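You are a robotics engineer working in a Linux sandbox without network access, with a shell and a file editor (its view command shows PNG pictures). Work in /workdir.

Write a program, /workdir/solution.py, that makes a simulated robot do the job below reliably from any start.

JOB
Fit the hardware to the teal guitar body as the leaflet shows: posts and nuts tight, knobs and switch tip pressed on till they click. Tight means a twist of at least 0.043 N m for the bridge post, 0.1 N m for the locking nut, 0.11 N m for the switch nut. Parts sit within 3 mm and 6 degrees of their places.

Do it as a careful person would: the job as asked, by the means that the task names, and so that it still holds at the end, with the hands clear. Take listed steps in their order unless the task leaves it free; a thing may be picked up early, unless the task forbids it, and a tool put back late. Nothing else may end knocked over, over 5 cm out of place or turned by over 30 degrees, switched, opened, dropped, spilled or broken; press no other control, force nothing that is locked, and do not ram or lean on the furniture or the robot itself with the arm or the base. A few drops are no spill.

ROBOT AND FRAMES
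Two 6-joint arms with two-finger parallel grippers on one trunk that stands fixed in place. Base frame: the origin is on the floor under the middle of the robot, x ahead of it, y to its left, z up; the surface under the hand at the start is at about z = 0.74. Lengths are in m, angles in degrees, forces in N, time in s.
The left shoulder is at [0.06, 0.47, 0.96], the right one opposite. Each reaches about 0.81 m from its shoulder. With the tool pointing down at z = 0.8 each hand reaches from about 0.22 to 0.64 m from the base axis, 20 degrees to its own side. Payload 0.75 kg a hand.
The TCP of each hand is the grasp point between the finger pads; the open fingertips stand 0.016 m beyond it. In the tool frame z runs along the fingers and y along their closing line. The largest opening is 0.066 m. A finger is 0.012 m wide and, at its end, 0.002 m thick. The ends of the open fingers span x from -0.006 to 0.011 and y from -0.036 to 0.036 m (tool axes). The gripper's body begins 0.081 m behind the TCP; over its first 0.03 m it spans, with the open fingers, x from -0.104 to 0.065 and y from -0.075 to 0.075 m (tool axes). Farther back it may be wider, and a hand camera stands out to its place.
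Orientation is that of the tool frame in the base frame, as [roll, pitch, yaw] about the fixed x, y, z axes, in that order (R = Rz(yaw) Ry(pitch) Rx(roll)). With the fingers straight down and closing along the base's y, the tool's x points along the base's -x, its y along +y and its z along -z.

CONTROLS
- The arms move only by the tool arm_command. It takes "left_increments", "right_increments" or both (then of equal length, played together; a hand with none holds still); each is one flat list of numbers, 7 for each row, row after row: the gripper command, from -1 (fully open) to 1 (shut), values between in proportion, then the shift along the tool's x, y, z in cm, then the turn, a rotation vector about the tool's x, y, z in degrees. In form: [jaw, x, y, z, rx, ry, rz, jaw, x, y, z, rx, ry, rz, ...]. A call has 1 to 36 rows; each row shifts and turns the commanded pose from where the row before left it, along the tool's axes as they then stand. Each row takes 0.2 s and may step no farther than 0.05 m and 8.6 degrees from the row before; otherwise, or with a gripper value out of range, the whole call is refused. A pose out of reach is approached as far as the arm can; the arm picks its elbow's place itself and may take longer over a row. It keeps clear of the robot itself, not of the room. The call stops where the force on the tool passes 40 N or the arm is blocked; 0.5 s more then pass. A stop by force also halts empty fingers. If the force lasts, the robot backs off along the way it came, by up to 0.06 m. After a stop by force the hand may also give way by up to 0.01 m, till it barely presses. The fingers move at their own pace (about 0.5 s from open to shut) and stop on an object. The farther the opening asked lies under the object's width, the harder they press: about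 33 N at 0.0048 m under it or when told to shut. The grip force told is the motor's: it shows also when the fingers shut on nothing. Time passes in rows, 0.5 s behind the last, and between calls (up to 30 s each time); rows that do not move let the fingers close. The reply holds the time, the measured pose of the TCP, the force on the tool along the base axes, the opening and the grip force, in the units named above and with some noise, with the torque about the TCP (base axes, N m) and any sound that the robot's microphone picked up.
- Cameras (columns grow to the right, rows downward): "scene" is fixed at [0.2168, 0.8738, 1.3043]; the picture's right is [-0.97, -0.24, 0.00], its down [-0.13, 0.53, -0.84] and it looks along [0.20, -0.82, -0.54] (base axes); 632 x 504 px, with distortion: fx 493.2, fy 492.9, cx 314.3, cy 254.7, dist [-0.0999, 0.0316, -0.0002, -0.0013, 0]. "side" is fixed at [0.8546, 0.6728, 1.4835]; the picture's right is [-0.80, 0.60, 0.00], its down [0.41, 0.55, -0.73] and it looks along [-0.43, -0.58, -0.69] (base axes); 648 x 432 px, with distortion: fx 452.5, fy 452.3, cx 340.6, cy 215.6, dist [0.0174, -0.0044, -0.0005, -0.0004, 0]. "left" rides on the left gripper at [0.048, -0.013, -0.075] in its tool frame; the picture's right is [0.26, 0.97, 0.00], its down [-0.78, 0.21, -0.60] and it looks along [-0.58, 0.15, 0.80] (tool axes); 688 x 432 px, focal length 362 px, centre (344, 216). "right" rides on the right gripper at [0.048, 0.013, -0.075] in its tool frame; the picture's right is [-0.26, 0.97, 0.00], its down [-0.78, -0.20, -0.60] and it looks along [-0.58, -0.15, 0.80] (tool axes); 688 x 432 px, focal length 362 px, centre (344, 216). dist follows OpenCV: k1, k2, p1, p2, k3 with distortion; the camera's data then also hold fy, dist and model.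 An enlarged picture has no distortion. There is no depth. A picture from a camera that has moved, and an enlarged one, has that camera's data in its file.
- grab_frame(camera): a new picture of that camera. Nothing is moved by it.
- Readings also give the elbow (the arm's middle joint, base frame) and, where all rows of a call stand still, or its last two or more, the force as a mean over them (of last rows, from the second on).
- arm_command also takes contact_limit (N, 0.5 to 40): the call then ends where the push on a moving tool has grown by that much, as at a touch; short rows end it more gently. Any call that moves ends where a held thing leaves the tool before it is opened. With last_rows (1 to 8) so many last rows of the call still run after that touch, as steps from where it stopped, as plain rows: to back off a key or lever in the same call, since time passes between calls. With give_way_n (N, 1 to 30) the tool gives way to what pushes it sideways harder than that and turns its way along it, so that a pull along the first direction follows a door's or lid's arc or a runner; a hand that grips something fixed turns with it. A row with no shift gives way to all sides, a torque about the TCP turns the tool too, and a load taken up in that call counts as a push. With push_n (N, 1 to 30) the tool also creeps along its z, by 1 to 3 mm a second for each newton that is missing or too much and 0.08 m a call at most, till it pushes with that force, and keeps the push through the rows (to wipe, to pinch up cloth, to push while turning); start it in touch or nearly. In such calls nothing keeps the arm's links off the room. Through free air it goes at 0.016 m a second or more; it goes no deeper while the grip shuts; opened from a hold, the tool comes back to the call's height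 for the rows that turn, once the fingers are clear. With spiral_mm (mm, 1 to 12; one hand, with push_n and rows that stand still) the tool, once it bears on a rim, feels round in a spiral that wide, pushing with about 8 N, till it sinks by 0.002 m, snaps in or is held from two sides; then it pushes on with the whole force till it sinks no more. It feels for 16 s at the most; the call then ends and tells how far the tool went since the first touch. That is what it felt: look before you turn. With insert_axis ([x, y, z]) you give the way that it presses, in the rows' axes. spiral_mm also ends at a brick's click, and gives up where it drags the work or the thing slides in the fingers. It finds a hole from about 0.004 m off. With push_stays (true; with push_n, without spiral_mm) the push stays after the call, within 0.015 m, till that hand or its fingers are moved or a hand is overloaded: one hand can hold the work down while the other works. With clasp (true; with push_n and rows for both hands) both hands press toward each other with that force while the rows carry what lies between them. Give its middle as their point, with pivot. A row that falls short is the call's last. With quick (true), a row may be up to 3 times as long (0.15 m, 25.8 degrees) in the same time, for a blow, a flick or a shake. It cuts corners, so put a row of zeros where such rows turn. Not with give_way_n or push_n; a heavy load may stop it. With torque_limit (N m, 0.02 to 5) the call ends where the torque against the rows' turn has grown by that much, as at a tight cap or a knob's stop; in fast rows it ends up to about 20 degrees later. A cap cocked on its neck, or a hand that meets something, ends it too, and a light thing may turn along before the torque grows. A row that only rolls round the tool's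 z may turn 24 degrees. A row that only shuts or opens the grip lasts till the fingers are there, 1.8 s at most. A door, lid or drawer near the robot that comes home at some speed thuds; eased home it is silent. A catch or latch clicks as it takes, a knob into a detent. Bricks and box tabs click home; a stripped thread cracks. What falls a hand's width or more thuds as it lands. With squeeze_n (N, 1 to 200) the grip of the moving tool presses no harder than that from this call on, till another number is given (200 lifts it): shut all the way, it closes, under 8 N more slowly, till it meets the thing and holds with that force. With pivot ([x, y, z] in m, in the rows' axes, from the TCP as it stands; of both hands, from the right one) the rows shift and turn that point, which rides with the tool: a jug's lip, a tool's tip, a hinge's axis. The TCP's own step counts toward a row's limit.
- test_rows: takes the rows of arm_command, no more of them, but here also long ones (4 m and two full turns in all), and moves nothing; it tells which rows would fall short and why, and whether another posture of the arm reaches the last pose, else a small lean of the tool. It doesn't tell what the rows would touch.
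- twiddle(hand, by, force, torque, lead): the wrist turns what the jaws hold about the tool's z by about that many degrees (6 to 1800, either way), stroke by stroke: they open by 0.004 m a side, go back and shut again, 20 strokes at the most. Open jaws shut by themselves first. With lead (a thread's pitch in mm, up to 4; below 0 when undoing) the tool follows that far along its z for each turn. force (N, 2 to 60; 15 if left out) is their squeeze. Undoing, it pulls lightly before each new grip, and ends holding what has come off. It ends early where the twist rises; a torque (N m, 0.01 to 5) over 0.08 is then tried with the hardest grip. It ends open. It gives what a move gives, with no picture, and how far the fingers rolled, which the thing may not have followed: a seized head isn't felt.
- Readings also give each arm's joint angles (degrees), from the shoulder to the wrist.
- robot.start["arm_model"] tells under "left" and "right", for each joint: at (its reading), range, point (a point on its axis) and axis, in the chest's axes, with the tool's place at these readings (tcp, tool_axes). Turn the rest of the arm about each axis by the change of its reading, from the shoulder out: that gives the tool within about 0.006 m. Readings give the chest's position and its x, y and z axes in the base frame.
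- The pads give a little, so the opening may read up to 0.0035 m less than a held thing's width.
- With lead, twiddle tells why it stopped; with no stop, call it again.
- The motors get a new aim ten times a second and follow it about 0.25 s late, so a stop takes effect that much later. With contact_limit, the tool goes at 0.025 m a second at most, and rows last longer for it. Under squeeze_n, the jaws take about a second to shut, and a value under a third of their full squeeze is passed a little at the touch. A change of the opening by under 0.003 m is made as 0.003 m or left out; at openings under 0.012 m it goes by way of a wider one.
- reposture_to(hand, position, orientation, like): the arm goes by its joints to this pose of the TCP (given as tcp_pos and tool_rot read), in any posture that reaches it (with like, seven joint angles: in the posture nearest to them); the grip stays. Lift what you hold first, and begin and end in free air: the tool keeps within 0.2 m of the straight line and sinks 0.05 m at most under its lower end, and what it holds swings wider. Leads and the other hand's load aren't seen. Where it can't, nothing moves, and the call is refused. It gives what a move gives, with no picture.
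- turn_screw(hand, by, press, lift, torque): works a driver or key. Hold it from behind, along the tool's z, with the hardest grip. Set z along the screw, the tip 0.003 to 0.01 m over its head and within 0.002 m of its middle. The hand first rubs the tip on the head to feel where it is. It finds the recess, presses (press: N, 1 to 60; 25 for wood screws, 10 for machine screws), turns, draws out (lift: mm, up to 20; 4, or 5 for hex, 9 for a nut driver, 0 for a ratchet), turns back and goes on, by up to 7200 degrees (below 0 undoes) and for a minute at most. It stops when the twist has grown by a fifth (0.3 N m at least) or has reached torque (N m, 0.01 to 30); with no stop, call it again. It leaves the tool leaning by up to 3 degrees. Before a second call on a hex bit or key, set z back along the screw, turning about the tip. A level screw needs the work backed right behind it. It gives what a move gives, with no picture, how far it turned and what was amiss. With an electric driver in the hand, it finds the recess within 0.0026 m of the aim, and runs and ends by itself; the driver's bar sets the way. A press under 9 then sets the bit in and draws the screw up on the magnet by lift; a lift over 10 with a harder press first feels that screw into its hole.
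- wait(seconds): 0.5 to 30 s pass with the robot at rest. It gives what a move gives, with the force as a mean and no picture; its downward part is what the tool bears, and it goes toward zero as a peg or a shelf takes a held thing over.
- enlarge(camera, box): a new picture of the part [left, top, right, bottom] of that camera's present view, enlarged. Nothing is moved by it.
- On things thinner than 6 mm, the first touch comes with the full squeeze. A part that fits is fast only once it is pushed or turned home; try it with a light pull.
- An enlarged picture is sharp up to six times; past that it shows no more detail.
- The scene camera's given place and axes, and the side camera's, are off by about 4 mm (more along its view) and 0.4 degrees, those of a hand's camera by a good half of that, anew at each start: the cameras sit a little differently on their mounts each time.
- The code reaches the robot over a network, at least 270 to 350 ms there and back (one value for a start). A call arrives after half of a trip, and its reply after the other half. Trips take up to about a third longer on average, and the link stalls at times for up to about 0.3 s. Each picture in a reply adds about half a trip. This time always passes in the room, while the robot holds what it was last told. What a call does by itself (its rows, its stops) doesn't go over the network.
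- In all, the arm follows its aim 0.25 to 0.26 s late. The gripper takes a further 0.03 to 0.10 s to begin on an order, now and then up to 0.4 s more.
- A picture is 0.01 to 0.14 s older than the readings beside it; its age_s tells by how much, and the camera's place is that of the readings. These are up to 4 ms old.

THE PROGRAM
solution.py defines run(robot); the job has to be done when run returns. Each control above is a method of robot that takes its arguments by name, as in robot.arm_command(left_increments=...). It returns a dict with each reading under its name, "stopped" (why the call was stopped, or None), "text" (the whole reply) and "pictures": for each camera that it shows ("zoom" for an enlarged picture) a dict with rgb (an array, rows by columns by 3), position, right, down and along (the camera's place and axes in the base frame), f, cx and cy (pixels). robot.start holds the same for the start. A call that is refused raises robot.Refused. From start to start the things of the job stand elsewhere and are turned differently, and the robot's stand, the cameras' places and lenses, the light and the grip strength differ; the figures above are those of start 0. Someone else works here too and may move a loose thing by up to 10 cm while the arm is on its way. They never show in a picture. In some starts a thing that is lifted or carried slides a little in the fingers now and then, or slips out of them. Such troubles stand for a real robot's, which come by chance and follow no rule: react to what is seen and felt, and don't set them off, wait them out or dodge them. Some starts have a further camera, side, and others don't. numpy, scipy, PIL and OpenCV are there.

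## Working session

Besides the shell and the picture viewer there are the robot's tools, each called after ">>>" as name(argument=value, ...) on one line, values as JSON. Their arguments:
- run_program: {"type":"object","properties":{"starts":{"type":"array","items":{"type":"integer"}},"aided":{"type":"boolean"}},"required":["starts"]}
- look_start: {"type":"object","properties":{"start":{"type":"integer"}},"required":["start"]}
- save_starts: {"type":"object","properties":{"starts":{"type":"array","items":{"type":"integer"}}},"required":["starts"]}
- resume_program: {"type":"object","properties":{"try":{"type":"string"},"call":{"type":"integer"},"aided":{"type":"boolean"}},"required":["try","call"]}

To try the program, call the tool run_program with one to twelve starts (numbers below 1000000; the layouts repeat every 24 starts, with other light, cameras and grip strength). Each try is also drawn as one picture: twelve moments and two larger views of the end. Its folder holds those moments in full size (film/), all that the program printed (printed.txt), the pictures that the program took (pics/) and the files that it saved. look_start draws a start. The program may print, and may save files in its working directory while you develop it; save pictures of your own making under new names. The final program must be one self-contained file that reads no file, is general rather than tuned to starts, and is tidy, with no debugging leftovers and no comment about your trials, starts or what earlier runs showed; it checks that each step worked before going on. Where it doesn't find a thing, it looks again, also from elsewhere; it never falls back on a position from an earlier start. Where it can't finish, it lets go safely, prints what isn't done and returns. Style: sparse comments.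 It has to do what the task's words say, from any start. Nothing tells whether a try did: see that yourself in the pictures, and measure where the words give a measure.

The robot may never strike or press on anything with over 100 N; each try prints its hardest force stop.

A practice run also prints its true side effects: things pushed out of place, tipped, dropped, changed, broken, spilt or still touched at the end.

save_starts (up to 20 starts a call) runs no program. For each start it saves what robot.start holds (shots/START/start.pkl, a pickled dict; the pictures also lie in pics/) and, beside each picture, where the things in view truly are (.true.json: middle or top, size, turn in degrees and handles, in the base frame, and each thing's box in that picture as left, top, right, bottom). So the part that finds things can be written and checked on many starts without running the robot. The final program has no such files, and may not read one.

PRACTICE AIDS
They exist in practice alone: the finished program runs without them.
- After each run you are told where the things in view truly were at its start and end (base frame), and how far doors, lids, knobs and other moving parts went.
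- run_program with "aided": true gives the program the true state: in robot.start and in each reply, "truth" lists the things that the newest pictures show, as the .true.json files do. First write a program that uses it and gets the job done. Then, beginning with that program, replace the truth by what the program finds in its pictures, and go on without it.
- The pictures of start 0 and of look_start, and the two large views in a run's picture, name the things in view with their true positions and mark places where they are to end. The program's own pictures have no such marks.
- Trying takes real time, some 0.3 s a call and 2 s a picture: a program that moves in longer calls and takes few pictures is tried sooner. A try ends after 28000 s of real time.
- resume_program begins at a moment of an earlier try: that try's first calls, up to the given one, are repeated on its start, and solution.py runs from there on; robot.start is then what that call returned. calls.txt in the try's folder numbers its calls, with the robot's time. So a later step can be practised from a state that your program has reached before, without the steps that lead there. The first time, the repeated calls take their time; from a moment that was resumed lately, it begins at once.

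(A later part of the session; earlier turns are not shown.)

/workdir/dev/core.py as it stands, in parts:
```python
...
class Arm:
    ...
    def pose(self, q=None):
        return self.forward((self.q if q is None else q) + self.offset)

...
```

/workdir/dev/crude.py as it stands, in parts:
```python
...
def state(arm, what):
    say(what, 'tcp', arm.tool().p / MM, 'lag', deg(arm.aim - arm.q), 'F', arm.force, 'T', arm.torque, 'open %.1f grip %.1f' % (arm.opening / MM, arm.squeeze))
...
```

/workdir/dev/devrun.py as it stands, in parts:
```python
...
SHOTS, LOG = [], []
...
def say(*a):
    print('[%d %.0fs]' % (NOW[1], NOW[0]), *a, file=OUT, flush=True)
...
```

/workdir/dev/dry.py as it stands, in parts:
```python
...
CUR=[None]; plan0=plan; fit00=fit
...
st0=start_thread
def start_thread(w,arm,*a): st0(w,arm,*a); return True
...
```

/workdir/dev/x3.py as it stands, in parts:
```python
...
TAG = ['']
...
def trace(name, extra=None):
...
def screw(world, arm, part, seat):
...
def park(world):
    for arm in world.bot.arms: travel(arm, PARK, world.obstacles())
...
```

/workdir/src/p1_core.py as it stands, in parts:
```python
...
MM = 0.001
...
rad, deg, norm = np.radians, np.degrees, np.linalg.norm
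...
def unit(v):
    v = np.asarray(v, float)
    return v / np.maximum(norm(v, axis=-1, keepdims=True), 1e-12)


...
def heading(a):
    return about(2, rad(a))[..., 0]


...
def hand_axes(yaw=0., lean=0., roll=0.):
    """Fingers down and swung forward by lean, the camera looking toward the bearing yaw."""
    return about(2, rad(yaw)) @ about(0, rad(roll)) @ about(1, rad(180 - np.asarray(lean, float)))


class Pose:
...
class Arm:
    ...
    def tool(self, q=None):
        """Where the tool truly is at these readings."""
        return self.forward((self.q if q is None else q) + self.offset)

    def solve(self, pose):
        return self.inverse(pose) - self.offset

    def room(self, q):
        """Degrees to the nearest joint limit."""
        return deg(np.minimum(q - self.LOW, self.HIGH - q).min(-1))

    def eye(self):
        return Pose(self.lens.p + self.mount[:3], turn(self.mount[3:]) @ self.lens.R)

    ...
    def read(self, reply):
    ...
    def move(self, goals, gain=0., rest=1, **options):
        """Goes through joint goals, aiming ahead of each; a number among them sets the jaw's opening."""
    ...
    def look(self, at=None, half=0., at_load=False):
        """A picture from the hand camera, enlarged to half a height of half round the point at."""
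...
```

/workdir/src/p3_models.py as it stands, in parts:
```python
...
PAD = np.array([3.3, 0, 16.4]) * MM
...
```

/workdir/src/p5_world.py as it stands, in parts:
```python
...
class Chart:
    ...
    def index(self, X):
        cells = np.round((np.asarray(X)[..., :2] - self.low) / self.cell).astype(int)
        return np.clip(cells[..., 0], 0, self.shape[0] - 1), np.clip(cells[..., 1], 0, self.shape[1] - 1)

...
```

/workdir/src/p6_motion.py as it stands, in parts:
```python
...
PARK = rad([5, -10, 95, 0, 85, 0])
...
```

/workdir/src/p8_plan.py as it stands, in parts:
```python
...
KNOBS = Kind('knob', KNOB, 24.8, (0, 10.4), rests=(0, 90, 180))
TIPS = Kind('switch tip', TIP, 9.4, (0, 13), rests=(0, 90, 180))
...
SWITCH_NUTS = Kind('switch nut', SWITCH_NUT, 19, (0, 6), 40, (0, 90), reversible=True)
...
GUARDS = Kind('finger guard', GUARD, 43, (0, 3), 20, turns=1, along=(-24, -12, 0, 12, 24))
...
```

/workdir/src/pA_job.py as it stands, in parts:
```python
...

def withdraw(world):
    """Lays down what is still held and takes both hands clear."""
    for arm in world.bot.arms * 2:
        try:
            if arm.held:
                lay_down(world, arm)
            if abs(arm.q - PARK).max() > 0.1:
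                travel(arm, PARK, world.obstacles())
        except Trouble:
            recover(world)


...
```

```bash
cd /workdir; for f in dev/x3.py dev/devrun.py dev/dry.py dev/mk.py dev/state.py dev/truthworld.py dev/ov.py dev/sub.py; do echo "### $f"; cat $f; done
```

```text
### dev/x3.py

def fingerprint(start):
    return tuple(np.round(start['pictures']['scene']['position'], 3).tolist())
def shape_name(s):
    if isinstance(s, Above): return (shape_name(s.shape), s.z / MM)
    return next((k for k, v in globals().items() if v is s), None)
TAG = ['']
def brief(r):
    if isinstance(r, Pose): return 'P%s tilt %.1f yaw %.1f' % (np.round(r.p / MM, 1), angle_between(r.axis, UP), bearing(r.R[:, 0]))
    if isinstance(r, Place): return 'Place(%s)' % brief(r.pose)
    if isinstance(r, Arm): return r.side
    if isinstance(r, (tuple, list)): return '(' + ', '.join(brief(x) for x in r) + ')'
    if isinstance(r, np.ndarray) and r.ndim: return str(np.round(r / MM, 2))
    if isinstance(r, (float, np.floating)): return '%.4g' % r
    return str(r)
def trace(name, extra=None):
    f = globals()[name]
    def g(*a, **k):
        TAG.append(name); t = NOW[0]
        try:
            r = f(*a, **k)
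            say('  ' * (len(TAG) - 2) + name, '%.0fs' % (NOW[0] - t), '' if r is None else brief(r), extra(*a) if extra else '')
            return r
        except Trouble as e:
            say('  ' * (len(TAG) - 2) + name, 'TROUBLE', e); raise
        finally: TAG.pop()
    globals()[name] = g
def instrument():
    look, fit0, nudge = Arm.look, fit, Arm.nudge
    def look2(self, *a, **k):
        p = look(self, *a, **k); p.idx = len(SHOTS); keep(TAG[-1], p, fits=[]); return p
    Arm.look = look2
    def fit2(pictures, shape, *a, **k):
        r = fit0(pictures, shape, *a, **k)
        if len(pictures) == 1 and hasattr(pictures[0], 'idx'):
            SHOTS[pictures[0].idx]['fits'].append((shape_name(shape), r[0].p, r[0].R, r[1], r[2], a[0].p, a[0].R))
        return r
    globals()['fit'] = fit2
    def nudge2(self, point, shift, *a, **k):
        p = self.tool() @ point; r = nudge(self, point, shift, *a, **k)
        say('          nudge', shift / MM, 'got', (self.tool() @ point - p) / MM, 'strain', self.strain() / MM, 'F', self.force); return r
    Arm.nudge = nudge2
    hand = lambda arm: 'q%s open %.1f sq %.0f' % (np.round(deg(arm.q)), arm.opening / MM, arm.squeeze)
    trace('spot', lambda arm, part, *a: 's%d was %s' % (len(SHOTS) - 1, brief(part.pose)))
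    trace('check_load', lambda arm: 's%d grip %s axis %s %s' % (len(SHOTS) - 1, (arm.held.grip.p - PAD) / MM, arm.held.grip.axis, hand(arm)))
    trace('aim_by', lambda *a: 's%d' % (len(SHOTS) - 1))
    trace('home', lambda arm, point, goal, *a: 'miss %s' % ((goal - arm.tool() @ point) / MM))
    trace('set_yaw', lambda arm, pose, *a: 'miss %s turn %s' % ((pose.p - arm.tool().p) / MM, deg(rotvec(pose.R @ arm.tool().R.T))))
    trace('height_of', lambda *a: 's%d' % (len(SHOTS) - 1))
    trace('travel', lambda arm, *a: arm.side + ' ' + hand(arm))
    trace('plan', lambda w, part, *a: part.kind.name)
    for n in 'sink put press start_thread pick set_down fit_part recover search examine best_stroke screw let_go'.split(): trace(n)
def screw(world, arm, part, seat):
    kind, axis = part.kind, seat.pose.p
    height = part.pose.p[2] - axis[2]
    back_off(arm, part)
    arm, hand, arc = best_stroke(world, part, seat, world.bot.arms, kind.hands, kind.costs)
    obstacles, angles = world.obstacles(part), np.arange(7.5, arc + 1, 7.5)
    goal = hand + (axis + UP * height)
    opening = roomy_opening(obstacles, kind, goal.turned(about(2, -rad(angles)), axis) + UP * (4 * MM - height))
    way, gate = descent(goal), clearance(kind, part.pose, goal)
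    travel(arm, arm.solve(goal + way * -(gate + 0.015)), world.obstacles(), opening)
    total, stops, tests = 0, 0, [15, 22, 33, 33]
    for stroke in range(40):
        seen, match = height_of(arm, part, axis)
        if match > 0.4: height = np.clip(seen, max(height - 1.5 * MM, -1 * MM), height + MM) if stroke else seen
        part.pose = seat.pose + UP * height
        goal = hand + (axis + UP * height)
        home(arm, PAD, goal @ PAD, way, gate, 1.5 * MM)
        tool, testing = arm.tool(), stops >= 2 or total > 360 * 9
        if testing:
            sq = tests.pop(0)
            arm.grip(0., squeeze_n=sq)
            for a in range(0, min(arc, 105), 15):
                revolve(arm, tool, axis, np.array([a + 7.5, a + 15]), PITCH * a / 360)
                say('      test', sq, a + 15, 'lag', deg(arm.aim - arm.q), 'tq %.3f %.3f' % (arm.torque @ arm.tool().axis, arm.torque[2]), arm.force, 'open %.1f sq %.0f' % (arm.opening / MM, arm.squeeze))
        else:
            arm.grip(0., squeeze_n=15)
            say('      gripped', (arm.tool() @ PAD - tool @ PAD) / MM, 'open %.1f sq %.0f' % (arm.opening / MM, arm.squeeze))
            r = revolve(arm, tool, axis, angles, torque_limit=0.05)
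            stops = stops + 1 if r['stopped'] else 0
        done = -deg(rotvec(arm.tool().R @ tool.R.T)[2]); done += 360 * (done < -20); total += done
        say('      stroke', stroke, 'h %.2f done %.0f total %.0f' % (height / MM, done, total), 'lag', deg(arm.aim - arm.q), 'tq %.3f' % (arm.torque @ arm.tool().axis), arm.force, 'at', (arm.tool() @ PAD - axis) / MM)
        arm.grip(opening)
        if not tests: break
        back = np.r_[done, np.arange(done, 0, -7.5), 0]
        revolve(arm, goal, axis, back, 4 * MM)
    part.fitted = True
    back_off(arm, part)
def park(world):
    for arm in world.bot.arms: travel(arm, PARK, world.obstacles())
def main(robot):
    bot = Bot(robot); key = fingerprint(robot.start); n, tasks = TASKS[key]
    if n in STATES:
        world = load_state(bot, base64.b64decode(STATES[n]))
        if 'resume' in tasks:
            for arm, jaw, aim, bias in zip(bot.arms, *[world.saved[k] for k in ('jaw', 'aim', 'bias')]): arm.jaw, arm.aim, arm.bias = jaw, aim, bias
        else:
            for arm in bot.arms: arm.relax(); arm.move([PARK])
    else:
        world = survey(bot); open('state.bin', 'wb').write(save_state(world))
        for p in world.parts: say(p.kind.name, None if p.pose is None else (p.middle() / MM, round(angle_between(p.pose.axis, UP))))
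    instrument(); rng = np.random.default_rng(0); t0 = NOW[0]
    call0 = Bot.call
    def limited(self, name, **kw):
        if NOW[0] > LIMIT: raise TimeoutError
        return call0(self, name, **kw)
    Bot.call = limited
    for kind, seat in seats(world):
        name = [k for k, v in globals().items() if v is kind][0]
        if tasks.count(name):
            tasks.remove(name); say('=====', name)
            try: fit_part(world, kind, seat, rng)
            except Trouble as e: say('GAVE UP', e); break
            open('state_%d.bin' % NOW[1], 'wb').write(save_state(world)); dump()
    park(world)
### dev/devrun.py

# ---- dev harness
import pickle, time, traceback
np.set_printoptions(precision=2, suppress=True, linewidth=200)
CAL = {18: ([0.23,0.35,-0.19,0.05,0.00,-2.76,1.92,-0.90,0.45,-0.06,-0.17,0.08],[0.26,0.06,0.08,-1.54,0.74,0.15,5.41,1.06,-2.84,0.08,0.02,0.01])}
OUT = open('out.txt', 'w')
SHOTS, LOG = [], []
NOW = [0., 0]
def say(*a):
    print('[%d %.0fs]' % (NOW[1], NOW[0]), *a, file=OUT, flush=True)
def setcal(b, n):
    for arm, c in zip(b.arms, CAL[n]):
        arm.offset = rad(c[:6]); arm.mount = np.r_[np.array(c[6:9]) / 1000, rad(c[9:])]
def keep(name, pic, **kw):
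    cv2.imwrite('s%03d_%s.jpg' % (len(SHOTS), name), pic.rgb[:, :, ::-1], [cv2.IMWRITE_JPEG_QUALITY, 97])
    SHOTS.append(dict(name=name, p=pic.pose.p, R=pic.pose.R, f=pic.f, c=pic.c, q=pic.q, side=pic.arm.side, opening=pic.opening, tool=(pic.tool.p, pic.tool.R), call=NOW[1], fingers=pic.fingers, **kw))
    return pic
_call = Bot.call
def call(self, name, **kw):
    aims = [a.aim.copy() for a in self.arms]
    r = _call(self, name, **kw)
    NOW[1] += 1
    NOW[0] = r.get('clock', NOW[0])
    LOG.append(dict(name=name, kw=kw, r={k: v for k, v in r.items() if k not in ('pictures',)}, aims=aims, qs=[a.q.copy() for a in self.arms], n=NOW[1]))
    extra = [l for l in r.get('text', '').split('\n') if l and not l.startswith(('clock', 'left_', 'right_', 'chest', 'truth')) and 'joints allow' not in l]
    if extra and name not in ('enlarge', 'grab_frame'): say('   >>', name, ' | '.join(extra)[:400])
    return r
Bot.call = call
def dump():
    pickle.dump(LOG, open('log.pkl', 'wb')); pickle.dump(SHOTS, open('shots.pkl', 'wb'))
def run(robot):
    try:
        main(robot)
    except Exception:
        say(traceback.format_exc())
    finally:
        dump()
### dev/dry.py
# kinematic dry run of solution.py: dry.py START
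import sys,os,pickle,numpy as np
os.makedirs('/tmp/dry%s'%sys.argv[1],exist_ok=True); os.chdir('/tmp/dry%s'%sys.argv[1])
exec(compile(open('/workdir/solution.py').read(),'/workdir/solution.py','exec'))
class Robot:
    class Refused(Exception): pass
    def __init__(s,n):
        s.start=pickle.load(open('/workdir/shots/%d/start.pkl'%n,'rb')); s.t=0; s.b=Bot(s); s.open={'left':.066,'right':.066}
        s.cmd={a.side:a.forward(a.q) for a in s.b.arms}
    def settle(s,a):
        aim=a.inverse(s.cmd[a.side]); d,u=a.lags(a.q); a.q=aim-np.clip(aim-a.q,d,u)
    def reply(s,stopped=None,text=''):
        r=dict(clock=s.t,stopped=stopped,text=text)
        for a in s.b.arms:
            P=a.forward(a.q); k=a.side+'_'
            r.update({k+'joint angles':np.insert(deg(a.q),2,0),k+'tool_rot':Rotation.from_matrix(P.R).as_euler('xyz',degrees=True),k+'tcp_pos':P.p,k+'opening':s.open[a.side],k+'grip_force':0,k+'contact_force':[0,0,0],k+'torque':[0,0,0]})
        return r
    def arm_command(s,**k):
        for a in s.b.arms:
            for row in np.reshape(k.get(a.side+'_increments',[]),(-1,7)):
                s.cmd[a.side]=s.cmd[a.side]@Pose(row[1:4]/100,turn(rad(row[4:]))); s.settle(a); s.t+=.2
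                s.open[a.side]=(1-row[0])/2*.066 or CUR[0].width
        s.t+=.9; return s.reply('torque' if 'torque_limit' in k and np.random.rand()<.3 else None,'heard: snap' if CUR[0] in (KNOBS,TIPS) and np.random.rand()<.3 else '')
    def reposture_to(s,hand,position,orientation,like):
        s.cmd[hand]=Pose(position,Rotation.from_euler('xyz',orientation,degrees=True).as_matrix()); s.settle(getattr(s.b,hand)); s.t+=1.2; return s.reply()
    def pic(s,camera):
        a=getattr(s.b,camera); P=a.forward(a.q)@a.lens; s.t+=.55
        return dict(rgb=np.random.randint(100,110,(432,688,3)).astype(np.uint8),position=P.p,right=P.R[:,0],down=P.R[:,1],along=P.R[:,2],f=1000,cx=344,cy=216)
    def grab_frame(s,camera): return dict(pictures={camera:s.pic(camera)})
    def enlarge(s,camera,box): return dict(pictures={'zoom':s.pic(camera)})
CUR=[None]; plan0=plan; fit00=fit
def plan(w,part,*a): CUR[0]=part.kind; return plan0(w,part,*a)
def fit(p,shape,pose,*a,**k): fit00(p,shape,pose,*a,**k); return pose,.8,1.
def slide(p,shape,pose,*a): return 1,pose
st0=start_thread
def start_thread(w,arm,*a): st0(w,arm,*a); return True
run(Robot(int(sys.argv[1])))
### dev/mk.py
# usage: mk.py LIMIT driver.py 7:POSTS,POSTS 16:KNOBS ...
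import sys,pickle,base64,os,subprocess,numpy as np
T={};S={}
for a in sys.argv[3:]:
    n,t=a.split(':')[:2]; n=int(n); st=pickle.load(open('/workdir/shots/%d/start.pkl'%n,'rb'))
    T[tuple(np.round(st['pictures']['scene']['position'],3).tolist())]=(n,t.split(','))
    f=a.split(':')[2] if a.count(':')>1 else '/workdir/states/%d.bin'%n
    if os.path.exists(f): S[n]=base64.b64encode(open(f,'rb').read()).decode()
open('/tmp/tasks.py','w').write('\nLIMIT=%s\nTASKS=%r\nSTATES=%r\n'%(sys.argv[1],T,S))
subprocess.run(['/workdir/dev/build.sh','dev/state.py',*sys.argv[2].split(','),'/tmp/tasks.py'])
### dev/state.py
import base64, zlib
def save_state(w):
    P = lambda p: None if p is None else (p.p, p.R)
    arms = w.bot.arms
    return zlib.compress(pickle.dumps(dict(cal=[np.r_[a.offset, a.mount] for a in arms], body=P(w.body), mat=P(w.mat), hull=w.hull, front=w.front, stand=P(w.stand),
        parts=[(p.kind.name, P(p.pose), P(p.grip), P(p.last), p.fitted, p.moved) for p in w.parts], held=[w.parts.index(a.held) if a.held else None for a in arms], jaw=[a.jaw for a in arms], aim=[a.aim for a in arms], bias=[a.bias for a in arms])))
def load_state(bot, blob):
    d = pickle.loads(zlib.decompress(blob)); P = lambda p: Pose(*p) if isinstance(p, tuple) else None
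    kinds = {k.name: k for k in globals().values() if isinstance(k, Kind)}
    w = World.__new__(World); w.bot, w.chart, w.hull, w.front, w.parts = bot, Chart(0, MM), d['hull'], d['front'], []
    for name, pose, grip, last, fitted, moved in d['parts']:
        p = Part(kinds[name], P(pose)); p.grip, p.last, p.fitted, p.moved = P(grip), P(last), fitted, moved; w.parts.append(p)
    w.stand = P(d['stand']) if 'stand' in d else [p.pose for p in w.parts if p.kind is GUARDS][0]
    for a, c, h in zip(bot.arms, d['cal'], d['held']): a.offset, a.mount, a.held = c[:6], c[6:], None if h is None else w.parts[h]
    w.build(P(d['body']), P(d['mat'])); w.saved = d
    return w
### dev/truthworld.py
exec(open('/workdir/dev/off.py').read()); exec(open('/workdir/dev/state.py').read())
import json
def truth(n):
    seen={}
    for f in glob.glob('/workdir/shots/%d/pics/*.true.json'%n):
        t=json.load(open(f)); t=t if isinstance(t,list) else t.get('things',t)
        for x in t: seen[(x['name'],tuple(x.get('centre',x.get('top',[]))))]=x
    return list(seen.values())
def truthworld(n):
    b=fakebot(n); T=truth(n); w=World.__new__(World); w.bot,w.chart,w.parts,w.stand=b,Chart(0,MM),[],None
    W=np.array([x for x in T if x['name']=='switch washer'][0]['centre'])
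    w.hull=np.zeros(Chart(0,4*MM).shape,np.float32); w.front=W[0]-.19
    K={'bridge':BRIDGES,'tailpiece':TAILPIECES,'covered pickup':PICKUPS,'pickup ring':RINGS,'finger guard':GUARDS}
    for x in T:
        if x['name'] in K:
            k=K[x['name']]; w.parts.append(Part(k,Pose((*x['centre'][:2],x['foot_top_z'][0]),about(2,rad(x['yaw']+90*(k is not GUARDS))))))
            if k is GUARDS: w.stand=w.parts[-1].pose
    w.build(Pose((W[0]+.005,W[1]-.24,.789)),Pose((W[0],W[1],.75)))
    return w
def hold_brief(stance,hand,width):
    t=stance@hand; y=hand.R[:,1]
    return 'lean%.0f roll%.0f skew%.0f w%.1f at%s'%(angle_between(t.axis,-UP),deg(np.arcsin(y[2])),wrap(2*(bearing(y)-90))/2,width/MM,np.round(hand@PAD/MM))
def simulate(w,part,seat,rng,verbose=False):
    out=[]
    for hop in range(4):
        t=time.time(); take=plan_take(w,part,seat,rng,0); t1=time.time()-t
        if not take: out.append('NO PLAN'); break
        arm,stance,hand,width=take; arm.q=arm.solve(stance@hand); part.grip,part.width,arm.held,part.pose=hand.inv,width,part,None
        place=plan_place(w,arm,seat,rng); arm.held=None
        out.append('%s %s room%.0f -> %s %.0f+%.0fs'%(arm.side[0],hold_brief(stance,hand,width),arm.room(arm.q),'NO PLACE' if place is None else 'SEAT' if place is seat else np.round(place.pose.p/MM),t1,time.time()-t-t1))
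        if place is None: break
        cost=rate_place(arm,w.obstacles(),part.kind,place,Holds(part.hold()))[:,0]; part.pose=stances(part.kind,place.pose)[cost.argmin()]
        if place is seat: out[-1]+=' lean%.0f'%angle_between((part.pose@hand).axis,-UP); break
    part.pose=seat.pose; part.fitted=True
    return out
if __name__=='__main__':
  rng=np.random.default_rng(0)
  for n in map(int,sys.argv[1:]):
    w=truthworld(n); b=w.bot
    for kind,seat in seats(w):
        parts=[p for p in w.parts if p.kind is kind and not p.fitted]
        if not parts: continue
        part=parts[0]; r=(part.pose.p-b.right.shoulder)*(1,1,0)
        where='%s d%.3f ang%.0f'%(kind.name,norm(r),abs(wrap(2*(bearing(part.pose.R[:,0])-bearing(r)))/2))
        out=simulate(w,part,seat,rng)
        if norm(r)>.585 or 'SEAT' not in out[-1]: print(n,where,' | '.join(out),flush=True)
### dev/ov.py
# ov.py RUN cols scale idx...   (idx 'n' raw with r suffix)
exec(open('/workdir/dev/off.py').read())
def shape_of(n): return Above(shape_of(n[0]),n[1]) if isinstance(n,tuple) else globals()[n]
def load_shot(run,i):
    s=pickle.load(open(run+'/shots.pkl','rb'))[i]; f=glob.glob('%s/s%03d_*'%(run,i))[0]
    p=Picture(cv2.imread(f)[:,:,::-1].copy(),s['f'],s['c'],Pose(s['p'],s['R'])); p.__dict__.update({k:v for k,v in s.items() if k not in('p','R','tool')}); p.tool=Pose(*s['tool']); return p
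if __name__=='__main__':
    run='/workdir/runs/'+sys.argv[1]; ims=[]
    for a in sys.argv[4:]:
        i=int(a.rstrip('r')); p=load_shot(run,i); im=draw(p); im=np.uint8(255*(im/255)**.7); t=''
        if p.__dict__.get('fits') and not a.endswith('r'):
            f=max(p.fits,key=lambda f:f[3]); t='%.2f %.2f'%(f[3],f[4])
            if f[0]: draw(p,shape_of(f[0]),Pose(f[1],f[2]),im,step=1.2e-3)
            cs,_=cv2.findContours(p.free(),cv2.RETR_LIST,cv2.CHAIN_APPROX_SIMPLE); cv2.drawContours(im,cs,-1,(255,0,255),1)
        cv2.putText(im,'%d %s %s'%(i,p.name,t),(5,20),0,.7,(0,255,255),2); ims.append(im)
    grid(ims,int(sys.argv[2]),float(sys.argv[3]))
### dev/sub.py
def sub(f,a,b,n=1):
    f=f if '/' in f else [g for g in __import__('glob').glob('/workdir/src/p*.py') if g.split('/')[-1].startswith(f)][0]
    s=open(f).read(); assert s.count(a)>=1,(f,a); assert n==0 or s.count(a)==1,('many',f,a); open(f,'w').write(s.replace(a,b))
```

```bash
cd /workdir; python - <<'E'
s=open('dev/x3.py').read()
a=s.index('def screw(world'); b=s.index('def park(world)')
s=s[:a]+s[b:]
s=s.replace("    trace('height_of', lambda *a: 's%d' % (len(SHOTS) - 1))\n","")
s=s.replace("    trace('plan', lambda w, part, *a: part.kind.name)\n","    trace('plan_take', lambda w, part, *a: part.kind.name)\n")
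s=s.replace("'sink put press start_thread pick set_down fit_part recover search examine best_stroke screw let_go'","'plan_place stir lift_off lay_down confirm hunt sink put press start_thread pick set_down fit_part recover search examine best_stroke screw let_go'")
s=s.replace("    hand = lambda arm:","""    rev = revolve
    def revolve2(arm, tool, axis, angles, rise=0.):
        rev(arm, tool, axis, angles, rise)
        if rise <= 0: say('          revolve %.0f..%.0f' % (angles[0], angles[-1]), 'lag', deg(arm.aim - arm.q), 'tq %.3f' % arm.torque[2], arm.force, 'open %.1f sq %.0f' % (arm.opening / MM, arm.squeeze), 'at', (arm.tool() @ PAD - axis) / MM)
    globals()['revolve'] = revolve2
    hand = lambda arm:""")
s=s.replace("    park(world)\n","    withdraw(world)\n")
s=s.replace("""        if tasks.count(name):
            tasks.remove(name); say('=====', name)""","""        if tasks.count(name) or 'ALL' in tasks:
            if name in tasks: tasks.remove(name)
            say('=====', name)""")
open('dev/x3.py','w').write(s)
s=open('dev/dry.py').read()
s=s.replace("""CUR=[None]; plan0=plan; fit00=fit
def plan(w,part,*a): CUR[0]=part.kind; return plan0(w,part,*a)""","""CUR=[None]; plan0=plan_take; fit00=fit; TQ=[0]
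def plan_take(w,part,*a): CUR[0]=part; return plan0(w,part,*a)""")
s=s.replace("'heard: snap' if CUR[0] in (KNOBS,TIPS) and","'heard: snap' if CUR[0] and CUR[0].kind in (KNOBS,TIPS) and")
s=s.replace("k+'torque':[0,0,0]","k+'torque':[0,0,.25 if CUR[0] and (CUR[0].turned or 0)>1650 else .05]")
s=s.replace("def start_thread(w,arm,*a): st0(w,arm,*a); return True","def start_thread(w,arm,*a): st0(w,arm,*a); return 90")
open('dev/dry.py','w').write(s)
s=open('dev/state.py').read()
s=s.replace("P(p.last), p.fitted, p.moved) for p in w.parts]","P(p.last), p.fitted, p.moved) for p in w.parts], more=[(p.pinch, p.width, p.askew, p.turned) for p in w.parts]")
s=s.replace("    w.stand = P(d['stand'])","    for p, m in zip(w.parts, d.get('more', ())): p.pinch, p.width, p.askew, p.turned = m\n    w.stand = P(d['stand'])")
open('dev/state.py','w').write(s)
E
cat dev/build.sh; python dev/mk.py 90000 dev/x3.py 7:ALL 16:ALL; export OMP_NUM_THREADS=1; (time python dev/dry.py 7) 2>&1 | tail -4 & (time python dev/dry.py 16) 2>&1 | tail -4; wait; grep -v -e nudge -e revolve -e home /tmp/dry7/out.txt | cut -c1-200 | head -60; tail -5 /tmp/dry7/out.txt /tmp/dry16/out.txt; grep -h TROUBLE /tmp/dry7/out.txt /tmp/dry16/out.txt | head -20
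```

```text
#!/bin/bash
cd /workdir; cat src/p*.py dev/devrun.py "$@" > solution.py; python -m py_compile solution.py && wc -l solution.py
2288 solution.py

real	1m5.113s
user	1m2.725s
sys	0m1.225s

real	1m18.316s
user	1m15.683s
sys	0m1.724s
[4 8s] ===== POSTS
[4 8s]   plan_take 0s (left, P[372.5 372.7 757.5] tilt 88.8 yaw 32.9, P[-9.8  0.  19.5] tilt 120.0 yaw 180.0, 0.0158) bridge post
[5 11s]     travel 3s  left q[  5.  30. 105.  18.  69.  29.] open 29.8 sq 0
[6 11s]     spot 0s (P[372.5 372.7 757.5] tilt 88.8 yaw 32.9, 0.8) s0 was P[372.5 372.7 757.5] tilt 88.8 yaw 32.9
[7 13s]     set_yaw 2s  miss [ 0. -0.  0.] turn [-0. -0. -0.]
[14 22s]     check_load 0s 0.8 s1 grip [ 8.37 -0.    1.82] axis [-0.87 -0.   -0.5 ] q[  5.  30. 106.  18.  69.  29.] open 15.8 sq 0
[14 22s]   pick 15s  
[14 22s]   plan_place 0s Place(P[408.  342.9 752.1] tilt 56.0 yaw 90.0) 
[15 27s]         travel 5s  left q[ 20.  24. 115.  -6.  42. 116.] open 15.8 sq 0
[15 27s]       aim_by 5s [0. 0. 0.] s1
[16 27s]       check_load 0s 0.8 s2 grip [8.37 0.   1.82] axis [-0.87  0.   -0.5 ] q[ 20.  24. 115.  -6.  42. 116.] open 15.8 sq 0
[17 29s]       set_yaw 2s  miss [ 0. -0.  0.] turn [-0. -0. -0.]
[20 33s]       sink 1s 7.11e-05 
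[20 33s]     put 11s [0. 0. 0.] 
[21 34s]     let_go 1s  
[23 37s]     spot 0s (P[408.  342.9 752.1] tilt 56.0 yaw 90.0, 0.8) s3 was P[408.  342.9 752.1] tilt 56.0 yaw 90.0
[23 37s]   set_down 15s  
[23 37s]   plan_take 0s (left, P[408.  342.9 752.1] tilt 56.0 yaw 90.0, P[-0.2  0.  23.6] tilt 165.0 yaw 180.0, 0.0158) bridge post
[24 41s]     travel 4s  left q[ -4.  26. 121.  55.  53.  45.] open 29.8 sq 0
[25 41s]     spot 0s (P[408.  342.9 752.1] tilt 56.0 yaw 90.0, 0.8) s4 was P[408.  342.9 752.1] tilt 56.0 yaw 90.0
[26 44s]     set_yaw 2s  miss [0. 0. 0.] turn [ 0. -0. -0.]
[33 53s]     check_load 0s 0.8 s5 grip [2.72 0.   6.38] axis [-0.26  0.   -0.97] q[ -4.  27. 121.  56.  52.  43.] open 15.8 sq 0
[33 53s]   pick 16s  
[33 53s]   plan_place 0s Place(P[523.1  73.  784.1] tilt 0.0 yaw -0.4) 
[34 59s]         travel 6s  left q[ 45.  58.  41. -14.  74.  64.] open 15.8 sq 0
[35 59s]       aim_by 6s [0. 0. 0.] s6
[36 59s]       check_load 0s 0.8 s7 grip [2.72 0.   6.38] axis [-0.26  0.   -0.97] q[ 45.  58.  41. -14.  74.  64.] open 15.8 sq 0
[37 61s]       set_yaw 3s  miss [ 0. -0.  0.] turn [-0. -0. -0.]
[42 68s]       sink 4s -0.0005107 
[42 68s]     put 15s [0. 0. 0.] 
[45 75s]     start_thread 7s 90 
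[46 77s]     let_go 1s  
[47 80s]   set_down 27s  
[47 80s]     best_stroke 0s (left, P[-0.5 -0.1 24.8] tilt 165.0 yaw -165.0, 120) 
[48 85s]     travel 5s  left q[ 45.  57.  39. -14.  76.  64.] open 29.8 sq 0
[147 294s]     spot 0s (P[523.1  73.  784.1] tilt 0.0 yaw 0.0, 0.8) s8 was P[523.1  73.  784.1] tilt 0.0 yaw 0.0
[147 294s]   screw 215s  
[147 294s] fit_part 287s  
[147 294s] ===== POSTS
[147 294s]   plan_take 0s (left, P[563.1 385.9 757.9] tilt 88.5 yaw -45.3, P[-11.3   0.   14.8] tilt 97.5 yaw 180.0, 0.0158) bridge post
[148 299s]     travel 4s  left q[ 11.  48.  64.  -4.  73. -31.] open 29.8 sq 0
[149 299s]     spot 0s (P[563.1 385.9 757.9] tilt 88.5 yaw -45.3, 0.8) s9 was P[563.1 385.9 757.9] tilt 88.5 yaw -45.3
[150 301s]     set_yaw 2s  miss [ 0. -0.  0.] turn [-0. -0. -0.]
[157 310s]     check_load 0s 0.8 s10 grip [ 9.89  0.   -3.34] axis [-0.99  0.   -0.13] q[ 11.  48.  65.  -4.  72. -31.] open 15.8 sq 0
[157 310s]   pick 16s  
[157 310s]   plan_place 0s Place(P[512.  382.9 752.1] tilt 56.0 yaw 90.0) 
[158 316s]         travel 6s  left q[ 20.  41.  85. -27.  66. 126.] open 15.8 sq 0
[158 316s]       aim_by 6s [0. 0. 0.] s10
[159 316s]       check_load 0s 0.8 s11 grip [ 9.89  0.   -3.34] axis [-0.99  0.   -0.13] q[ 20.  41.  85. -27.  66. 126.] open 15.8 sq 0
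[160 318s]       set_yaw 2s  miss [ 0.01 -0.    0.  ] turn [-0. -0.  0.]
[163 323s]       sink 1s 0.0002971 
[163 323s]     put 12s [0. 0. 0.] 
[164 324s]     let_go 1s  
[166 327s]     spot 0s (P[512.  382.9 752.1] tilt 56.0 yaw 90.0, 0.8) s12 was P[512.  382.9 752.1] tilt 56.0 yaw 90.0
[166 327s]   set_down 17s  
[166 327s]   plan_take 0s (left, P[512.  382.9 752.1] tilt 56.0 yaw -90.0, P[ 5.   0.  22.7] tilt 172.5 yaw 180.0, 0.0158) bridge post
[167 335s]     travel 8s  left q[ -10.   42.   92.   52.   68. -129.] open 29.8 sq 0
[168 335s]     spot 0s (P[512.  382.9 752.1] tilt 56.0 yaw -90.0, 0.8) s13 was P[512.  382.9 752.1] tilt 56.0 yaw -90.0
[169 337s]     set_yaw 2s  miss [0. 0. 0.] turn [ 0. -0. -0.]
[176 347s]     check_load 0s 0.8 s14 grip [-1.27 -0.    6.71] axis [ 0.13  0.   -0.99] q[ -10.   42.   93.   53.   67. -130.] open 15.8 sq 0
[906 1846s]   set_down TROUBLE the knob did not catch
[987 1972s]   set_down TROUBLE the knob did not catchtail: option used in invalid context -- 5
```

```bash
cd /workdir; for n in 7 16; do tail -n 4 /tmp/dry$n/out.txt | cut -c1-200; grep -c . /tmp/dry$n/out.txt; grep -e ===== -e GAVE -e Error /tmp/dry$n/out.txt | tr '\n' ' '; echo; done; ls states shots runs
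```

```text
[1045 2068s]     spot 0s (P[ 560.6 -136.3  802.1] tilt 0.0 yaw 30.0, 0.8) s142 was P[ 560.6 -136.3  802.1] tilt 0.0 yaw 30.0
[1045 2068s]   set_down 21s  
[1045 2068s] fit_part 75s  
[1046 2072s] travel 4s  right q[  5. -10.  95.   0.  85.  -0.] open 23.4 sq 0
1170
[4 8s] ===== POSTS [147 294s] ===== POSTS [257 553s] ===== SPACERS [282 590s] ===== SPACERS [307 627s] ===== TAILPIECES [353 708s] ===== NUTS [454 956s] ===== NUTS [535 1160s] ===== BRIDGES [578 1236s] ===== PICKUPS [601 1277s] ===== PICKUPS [624 1319s] ===== RINGS [647 1357s] ===== RINGS [669 1395s] ===== GUARDS [691 1430s] ===== WASHERS [733 1502s] ===== SWITCH_NUTS [858 1771s] ===== KNOBS [882 1807s] ===== KNOBS [921 1866s] ===== KNOBS [944 1901s] ===== KNOBS [1002 1993s] ===== TIPS 
[969 1928s]     spot 0s (P[ 563.4 -134.8  801.8] tilt 0.0 yaw 30.0, 0.8) s126 was P[ 563.4 -134.8  801.8] tilt 0.0 yaw 30.0
[969 1928s]   set_down 19s  
[969 1928s] fit_part 78s  
[970 1932s] travel 4s  right q[  5. -10.  95.  -0.  85.   0.] open 23.4 sq 0
1069
[4 8s] ===== POSTS [147 300s] ===== POSTS [255 551s] ===== SPACERS [280 591s] ===== SPACERS [305 629s] ===== TAILPIECES [351 711s] ===== NUTS [431 911s] ===== NUTS [512 1117s] ===== BRIDGES [537 1159s] ===== PICKUPS [559 1197s] ===== PICKUPS [583 1239s] ===== RINGS [606 1277s] ===== RINGS [629 1316s] ===== GUARDS [651 1350s] ===== WASHERS [693 1422s] ===== SWITCH_NUTS [833 1707s] ===== KNOBS [857 1744s] ===== KNOBS [881 1780s] ===== KNOBS [904 1815s] ===== KNOBS [927 1851s] ===== TIPS 
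runs:
003_start18
004_start18
005_start20
006_start18
007_start18
007_start2
007_start4
008_start18
009_start18
010_start18
011_start18
012_start18
013_start0
013_start1
013_start13
013_start15
013_start17
013_start18
013_start21
013_start23
013_start4
013_start5
013_start8
013_start9
014_start18
014_start4
015_start4
016_start4
017_start4
018_start4
019_start4
020_start4
021_start18
021_start4
022_start10
022_start11
022_start12
022_start14
022_start16
022_start19
022_start2
022_start20
022_start22
022_start3
022_start6
022_start7
023_start16
023_start18
023_start4
023_start7
023_start9

shots:
0
1
10
11
12
13
14
15
16
17
18
19
2
20
21
22
23
3
4
5
6
7
8
9

states:
16.bin
18.bin
4.bin
7.bin
9.bin
```

```bash
cd /workdir; cat > dev/x4.py <<'E'

def witness(arm, X, half=0.022):
    other = [a for a in arm.bot.arms if a is not arm][0]
    best = None
    for yaw in range(-180, 180, 5):
        for lean in (15, 25, 35):
            for d in (0.28, 0.33, 0.38):
                R = hand_axes(yaw, lean, 0); pose = Pose(X - R @ (other.eye() @ (unit([0, -0.3, 1]) * d)), R); q = other.solve(pose)
                if other.room(q) > 8 and pose.p[2] > 0.87 and abs(other.tool(q).p - pose.p).max() < MM:
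                    c = abs(heading(yaw) @ arm.tool().R[:, 1]) + d - lean / 200
                    if best is None or c < best[0]: best = c, q
    if best:
        other.move([best[1]], rest=2); other.look(X, half); other.move([PARK])
_instrument = instrument
def instrument():
    _instrument()
    sink0, press0, thread0 = sink, press, start_thread
    seen = {}
    def shoot(arm, tag, other=True):
        part = arm.held
        if part and part.kind in (TIPS, SWITCH_NUTS, GUARDS):
            X = (arm.tool() @ part.grip).p
            if X[2] > 0.789 and seen.setdefault(part.kind, 0) < 7:
                seen[part.kind] += 1; TAG.append(tag)
                arm.look(X, part.kind.shape.radius + 0.012, True)
                if other and part.kind is not GUARDS: witness(arm, X)
                TAG.pop(); say('        shot', tag, len(SHOTS) - 1, 'part at', X / MM)
    def sink2(arm, *a):
        r = sink0(arm, *a); shoot(arm, 'sunk'); return r
    def press2(arm, *a):
        r = press0(arm, *a); shoot(arm, 'pressed'); return r
    def thread2(w, arm, *a):
        r = thread0(w, arm, *a); shoot(arm, 'threaded'); return r
    globals().update(sink=sink2, press=press2, start_thread=thread2)
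E
python dev/mk.py 520 dev/x3.py,dev/x4.py 7:WASHERS,SWITCH_NUTS 16:TIPS 4:PICKUPS,PICKUPS,RINGS,RINGS,GUARDS 9:POSTS,TIPS 18:TIPS; export OMP_NUM_THREADS=1; python dev/dry.py 16; tail -n 12 /tmp/dry16/out.txt | cut -c1-200
```

```text
2322 solution.py
[62 109s]       sink 4s -0.0005113 
[66 119s]    >> arm_command heard: snap
[66 119s]         shot sunk 13 part at [ 563.43 -135.02  802.81]
[66 119s]     put 24s [0. 0. 0.] 
[67 120s]     press 1s True 
[71 130s]         shot pressed 15 part at [ 563.43 -135.02  802.81]
[72 131s]    >> arm_command heard: snap
[72 131s]     let_go 1s  
[74 134s]     spot 0s (P[ 563.4 -134.8  801.8] tilt 0.0 yaw 30.0, 0.8) s16 was P[ 563.4 -134.8  801.8] tilt 0.0 yaw 30.0
[74 134s]   set_down 39s  
[74 134s] fit_part 127s  
[75 138s] travel 4s  right q[  5. -10.  95.   0.  85.   0.] open 23.4 sq 0
```

>>> run_program(starts=[7,16,4,9,18], aided=true)

```text
start 7: the program ran to its end; ended at 521 s after 272 calls; force stops 0; side effects: none; picture: runs/024_start7/film.png
truly, at the start (base frame, m): covered pickup middle [0.359, -0.239, 0.753], turned -64.0 degrees; pickup ring middle [0.527, -0.258, 0.744], turned -78.0 degrees; brass spacer middle [0.362, 0.337, 0.754], turned -36.0 degrees; covered pickup middle [0.347, -0.334, 0.753], turned 87.0 degrees; pickup ring middle [0.552, -0.362, 0.744], turned -178.0 degrees; brass spacer middle [0.654, 0.324, 0.744], turned 127.0 degrees; bridge middle [0.395, -0.412, 0.746], turned 68.0 degrees; tailpiece middle [0.49, -0.413, 0.747], turned -168.0 degrees; switch washer middle [0.485, 0.314, 0.759], turned -90.0 degrees; finger guard middle [0.644, -0.365, 0.755], turned -73.0 degrees; bridge post middle [0.572, 0.382, 0.758], turned 141.0 degrees; locking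 nut middle [0.571, 0.445, 0.756], turned -114.0 degrees; bridge post middle [0.383, 0.381, 0.758], turned -132.0 degrees; locking nut middle [0.748, 0.252, 0.746], turned -85.0 degrees; control knob middle [0.689, 0.398, 0.747], turned 17.0 degrees; control knob middle [0.311, 0.324, 0.747], turned -94.0 degrees
truly, at the end (base frame, m): covered pickup middle [0.359, -0.239, 0.753], turned -64.0 degrees; pickup ring middle [0.527, -0.258, 0.744], turned -78.0 degrees; brass spacer middle [0.362, 0.337, 0.754], turned -36.0 degrees; covered pickup middle [0.347, -0.334, 0.753], turned 87.0 degrees; pickup ring middle [0.552, -0.362, 0.744], turned -178.0 degrees; brass spacer middle [0.654, 0.324, 0.744], turned 127.0 degrees; bridge middle [0.395, -0.412, 0.746], turned 68.0 degrees; tailpiece middle [0.49, -0.413, 0.747], turned -168.0 degrees; switch washer middle [0.485, 0.313, 0.759], turned -91.0 degrees; finger guard middle [0.644, -0.365, 0.755], turned -73.0 degrees; bridge post middle [0.566, 0.375, 0.758], turned -134.0 degrees; locking nut middle [0.601, 0.389, 0.756], turned -117.0 degrees; bridge post middle [0.389, 0.372, 0.758], turned -56.0 degrees; locking nut middle [0.748, 0.252, 0.746], turned -85.0 degrees; control knob middle [0.689, 0.398, 0.747], turned 17.0 degrees; control knob middle [0.311, 0.324, 0.747], turned -94.0 degrees
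solution.py:1609: RuntimeWarning: overflow encountered in subtract
  cells = np.argwhere((high - low < MM) & (low > world.table - MM))
the switch washer is nowhere to be seen; trying again

start 16: the program ran to its end; ended at 521 s after 338 calls; force stops 0; side effects: gh tip is still touched; picture: runs/024_start16/film.png
truly, at the start (base frame, m): covered pickup middle [0.525, -0.399, 0.753], turned 22.0 degrees; pickup ring middle [0.493, -0.282, 0.744], turned 117.0 degrees; brass spacer middle [0.344, 0.393, 0.754], turned 101.0 degrees; covered pickup middle [0.403, -0.242, 0.753], turned -170.0 degrees; pickup ring middle [0.334, -0.276, 0.744], turned -174.0 degrees; brass spacer middle [0.382, 0.325, 0.754], turned 14.0 degrees; bridge middle [0.695, -0.33, 0.746], turned -160.0 degrees; tailpiece middle [0.351, -0.44, 0.747], turned -162.0 degrees; switch washer middle [0.485, 0.314, 0.759], turned -90.0 degrees; finger guard middle [0.61, -0.303, 0.755], turned -85.0 degrees; bridge post middle [0.614, 0.439, 0.758], turned -48.0 degrees; locking nut middle [0.325, 0.43, 0.746], turned -177.0 degrees; bridge post middle [0.674, 0.351, 0.748], turned -13.0 degrees; locking nut middle [0.325, 0.303, 0.746], turned -106.0 degrees; control knob middle [0.432, 0.394, 0.757], turned -13.0 degrees; control knob middle [0.588, 0.309, 0.757], turned -30.0 degrees
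truly, at the end (base frame, m): covered pickup middle [0.525, -0.399, 0.753], turned 22.0 degrees; pickup ring middle [0.493, -0.282, 0.744], turned 117.0 degrees; brass spacer middle [0.344, 0.393, 0.754], turned 101.0 degrees; covered pickup middle [0.403, -0.242, 0.753], turned -170.0 degrees; pickup ring middle [0.334, -0.276, 0.744], turned -174.0 degrees; brass spacer middle [0.382, 0.325, 0.754], turned 14.0 degrees; bridge middle [0.695, -0.33, 0.746], turned -160.0 degrees; tailpiece middle [0.351, -0.44, 0.747], turned -162.0 degrees; switch washer middle [0.485, 0.314, 0.759], turned -90.0 degrees; finger guard middle [0.61, -0.303, 0.755], turned -85.0 degrees; bridge post middle [0.614, 0.439, 0.758], turned -48.0 degrees; locking nut middle [0.325, 0.43, 0.746], turned -177.0 degrees; bridge post middle [0.674, 0.351, 0.748], turned -13.0 degrees; locking nut middle [0.325, 0.303, 0.746], turned -106.0 degrees; control knob middle [0.432, 0.394, 0.757], turned -13.0 degrees; control knob middle [0.588, 0.309, 0.757], turned -30.0 degrees
the switch tip did not catch; trying again
the switch tip did not catch; trying again
the switch tip did not catch; trying again
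the switch tip did not catch; trying again
the switch tip did not catch; trying again
the switch tip did not catch; trying again
the switch tip did not catch; trying again
the switch tip did not catch; trying again
the switch tip did not catch; trying again
the switch tip did not catch; trying again

start 4: the program ran to its end; ended at 316 s after 187 calls; force stops 0; side effects: none; picture: runs/024_start4/film.png
truly, at the start (base frame, m): covered pickup middle [0.298, -0.294, 0.753], turned -83.0 degrees; pickup ring middle [0.328, -0.524, 0.744], turned -75.0 degrees; brass spacer middle [0.253, 0.182, 0.744], turned 52.0 degrees; covered pickup middle [0.417, -0.303, 0.753], turned -85.0 degrees; pickup ring middle [0.322, -0.392, 0.744], turned 153.0 degrees; brass spacer middle [0.264, 0.365, 0.744], turned -129.0 degrees; bridge middle [0.517, -0.491, 0.746], turned 122.0 degrees; tailpiece middle [0.421, -0.532, 0.747], turned -164.0 degrees; switch washer middle [0.435, 0.264, 0.759], turned -90.0 degrees; finger guard middle [0.55, -0.348, 0.755], turned -99.0 degrees; bridge post middle [0.356, 0.214, 0.748], turned 178.0 degrees; locking nut middle [0.499, 0.22, 0.746], turned 21.0 degrees; bridge post middle [0.566, 0.214, 0.748], turned 179.0 degrees; locking nut middle [0.512, 0.379, 0.756], turned 26.0 degrees; control knob middle [0.689, 0.341, 0.747], turned -45.0 degrees; control knob middle [0.339, 0.299, 0.757], turned 77.0 degrees
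truly, at the end (base frame, m): covered pickup middle [0.44, -0.117, 0.791], turned -90.0 degrees; pickup ring middle [0.44, -0.019, 0.794], turned 90.0 degrees; brass spacer middle [0.253, 0.182, 0.744], turned 52.0 degrees; covered pickup middle [0.44, -0.019, 0.791], turned 90.0 degrees; pickup ring middle [0.439, -0.117, 0.794], turned 90.0 degrees; brass spacer middle [0.264, 0.365, 0.744], turned -129.0 degrees; bridge middle [0.517, -0.491, 0.746], turned 122.0 degrees; tailpiece middle [0.421, -0.532, 0.747], turned -164.0 degrees; switch washer middle [0.435, 0.264, 0.759], turned -90.0 degrees; finger guard middle [0.365, -0.083, 0.799], turned -90.0 degrees; bridge post middle [0.356, 0.214, 0.748], turned 178.0 degrees; locking nut middle [0.499, 0.22, 0.746], turned 21.0 degrees; bridge post middle [0.566, 0.214, 0.748], turned 179.0 degrees; locking nut middle [0.512, 0.379, 0.756], turned 26.0 degrees; control knob middle [0.689, 0.341, 0.747], turned -45.0 degrees; control knob middle [0.339, 0.299, 0.757], turned 77.0 degrees
the pickup ring is not where it was; trying again

start 9: the program ran to its end; ended at 520 s after 253 calls; force stops 0; side effects: none; picture: runs/024_start9/film.png
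truly, at the start (base frame, m): covered pickup middle [0.612, -0.172, 0.753], turned 96.0 degrees; pickup ring middle [0.439, -0.198, 0.744], turned -127.0 degrees; brass spacer middle [0.503, 0.518, 0.744], turned -112.0 degrees; covered pickup middle [0.452, -0.339, 0.753], turned 86.0 degrees; pickup ring middle [0.417, -0.421, 0.744], turned 63.0 degrees; brass spacer middle [0.669, 0.252, 0.744], turned -105.0 degrees; bridge middle [0.497, -0.279, 0.746], turned 97.0 degrees; tailpiece middle [0.735, -0.247, 0.747], turned 127.0 degrees; switch washer middle [0.485, 0.364, 0.759], turned -90.0 degrees; finger guard middle [0.618, -0.302, 0.755], turned -72.0 degrees; bridge post middle [0.491, 0.435, 0.758], turned -71.0 degrees; locking nut middle [0.307, 0.27, 0.746], turned -88.0 degrees; bridge post middle [0.688, 0.408, 0.748], turned -92.0 degrees; locking nut middle [0.575, 0.356, 0.756], turned 119.0 degrees; control knob middle [0.302, 0.46, 0.747], turned -150.0 degrees; control knob middle [0.359, 0.449, 0.757], turned 12.0 degrees
truly, at the end (base frame, m): covered pickup middle [0.612, -0.172, 0.753], turned 96.0 degrees; pickup ring middle [0.439, -0.198, 0.744], turned -127.0 degrees; brass spacer middle [0.503, 0.518, 0.744], turned -112.0 degrees; covered pickup middle [0.452, -0.339, 0.753], turned 86.0 degrees; pickup ring middle [0.417, -0.421, 0.744], turned 63.0 degrees; brass spacer middle [0.669, 0.252, 0.744], turned -105.0 degrees; bridge middle [0.497, -0.279, 0.746], turned 97.0 degrees; tailpiece middle [0.735, -0.247, 0.747], turned 127.0 degrees; switch washer middle [0.485, 0.364, 0.759], turned -90.0 degrees; finger guard middle [0.618, -0.302, 0.755], turned -72.0 degrees; bridge post middle [0.526, 0.127, 0.796], turned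 -151.0 degrees; locking nut middle [0.307, 0.27, 0.746], turned -88.0 degrees; bridge post middle [0.688, 0.408, 0.748], turned -92.0 degrees; locking nut middle [0.575, 0.356, 0.756], turned 119.0 degrees; control knob middle [0.302, 0.46, 0.747], turned -150.0 degrees; control knob middle [0.359, 0.449, 0.757], turned 12.0 degrees
the switch tip is not where it was; trying again
the switch tip did not catch; trying again
the switch tip has shifted in the fingers; trying again

start 18: the program ran to its end; ended at 467 s after 284 calls; force stops 0; side effects: none; picture: runs/024_start18/film.png
truly, at the start (base frame, m): covered pickup middle [0.429, -0.407, 0.753], turned -52.0 degrees; pickup ring middle [0.62, -0.554, 0.744], turned 64.0 degrees; brass spacer middle [0.348, 0.25, 0.754], turned 2.0 degrees; covered pickup middle [0.433, -0.512, 0.753], turned -34.0 degrees; pickup ring middle [0.545, -0.371, 0.744], turned -163.0 degrees; brass spacer middle [0.507, 0.354, 0.754], turned -22.0 degrees; bridge middle [0.336, -0.485, 0.746], turned -96.0 degrees; tailpiece middle [0.33, -0.564, 0.747], turned -176.0 degrees; switch washer middle [0.485, 0.214, 0.759], turned -90.0 degrees; finger guard middle [0.71, -0.403, 0.755], turned -84.0 degrees; bridge post middle [0.527, 0.276, 0.758], turned 3.0 degrees; locking nut middle [0.577, 0.249, 0.756], turned 66.0 degrees; bridge post middle [0.464, 0.391, 0.747], turned -140.0 degrees; locking nut middle [0.66, 0.187, 0.746], turned -62.0 degrees; control knob middle [0.341, 0.215, 0.757], turned -157.0 degrees; control knob middle [0.428, 0.288, 0.757], turned -57.0 degrees
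truly, at the end (base frame, m): covered pickup middle [0.429, -0.407, 0.753], turned -52.0 degrees; pickup ring middle [0.62, -0.554, 0.744], turned 64.0 degrees; brass spacer middle [0.348, 0.25, 0.754], turned 2.0 degrees; covered pickup middle [0.433, -0.512, 0.753], turned -34.0 degrees; pickup ring middle [0.545, -0.371, 0.744], turned -163.0 degrees; brass spacer middle [0.507, 0.354, 0.754], turned -22.0 degrees; bridge middle [0.336, -0.485, 0.746], turned -96.0 degrees; tailpiece middle [0.33, -0.564, 0.747], turned -176.0 degrees; switch washer middle [0.485, 0.214, 0.759], turned -90.0 degrees; finger guard middle [0.71, -0.403, 0.755], turned -84.0 degrees; bridge post middle [0.528, 0.265, 0.758], turned -87.0 degrees; locking nut middle [0.577, 0.249, 0.756], turned 66.0 degrees; bridge post middle [0.464, 0.391, 0.747], turned -140.0 degrees; locking nut middle [0.66, 0.187, 0.746], turned -62.0 degrees; control knob middle [0.341, 0.215, 0.757], turned -157.0 degrees; control knob middle [0.428, 0.288, 0.757], turned -57.0 degrees
it found no way there; nothing moved
the switch tip did not catch; trying again
the switch tip did not catch; trying again
the switch tip has shifted in the fingers; trying again
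the switch tip has shifted in the fingers; trying again
the switch tip did not catch; trying again
the switch tip did not catch; trying again
the switch tip has shifted in the fingers; trying again
the switch tip did not catch; trying again
the switch tip did not catch; trying again
the switch tip did not catch; trying again
the switch tip did not catch; trying again
the switch tip did not catch; trying again
solution.py:1609: RuntimeWarning: overflow encountered in subtract
  cells = np.argwhere((high - low < MM) & (low > world.table - MM))
```

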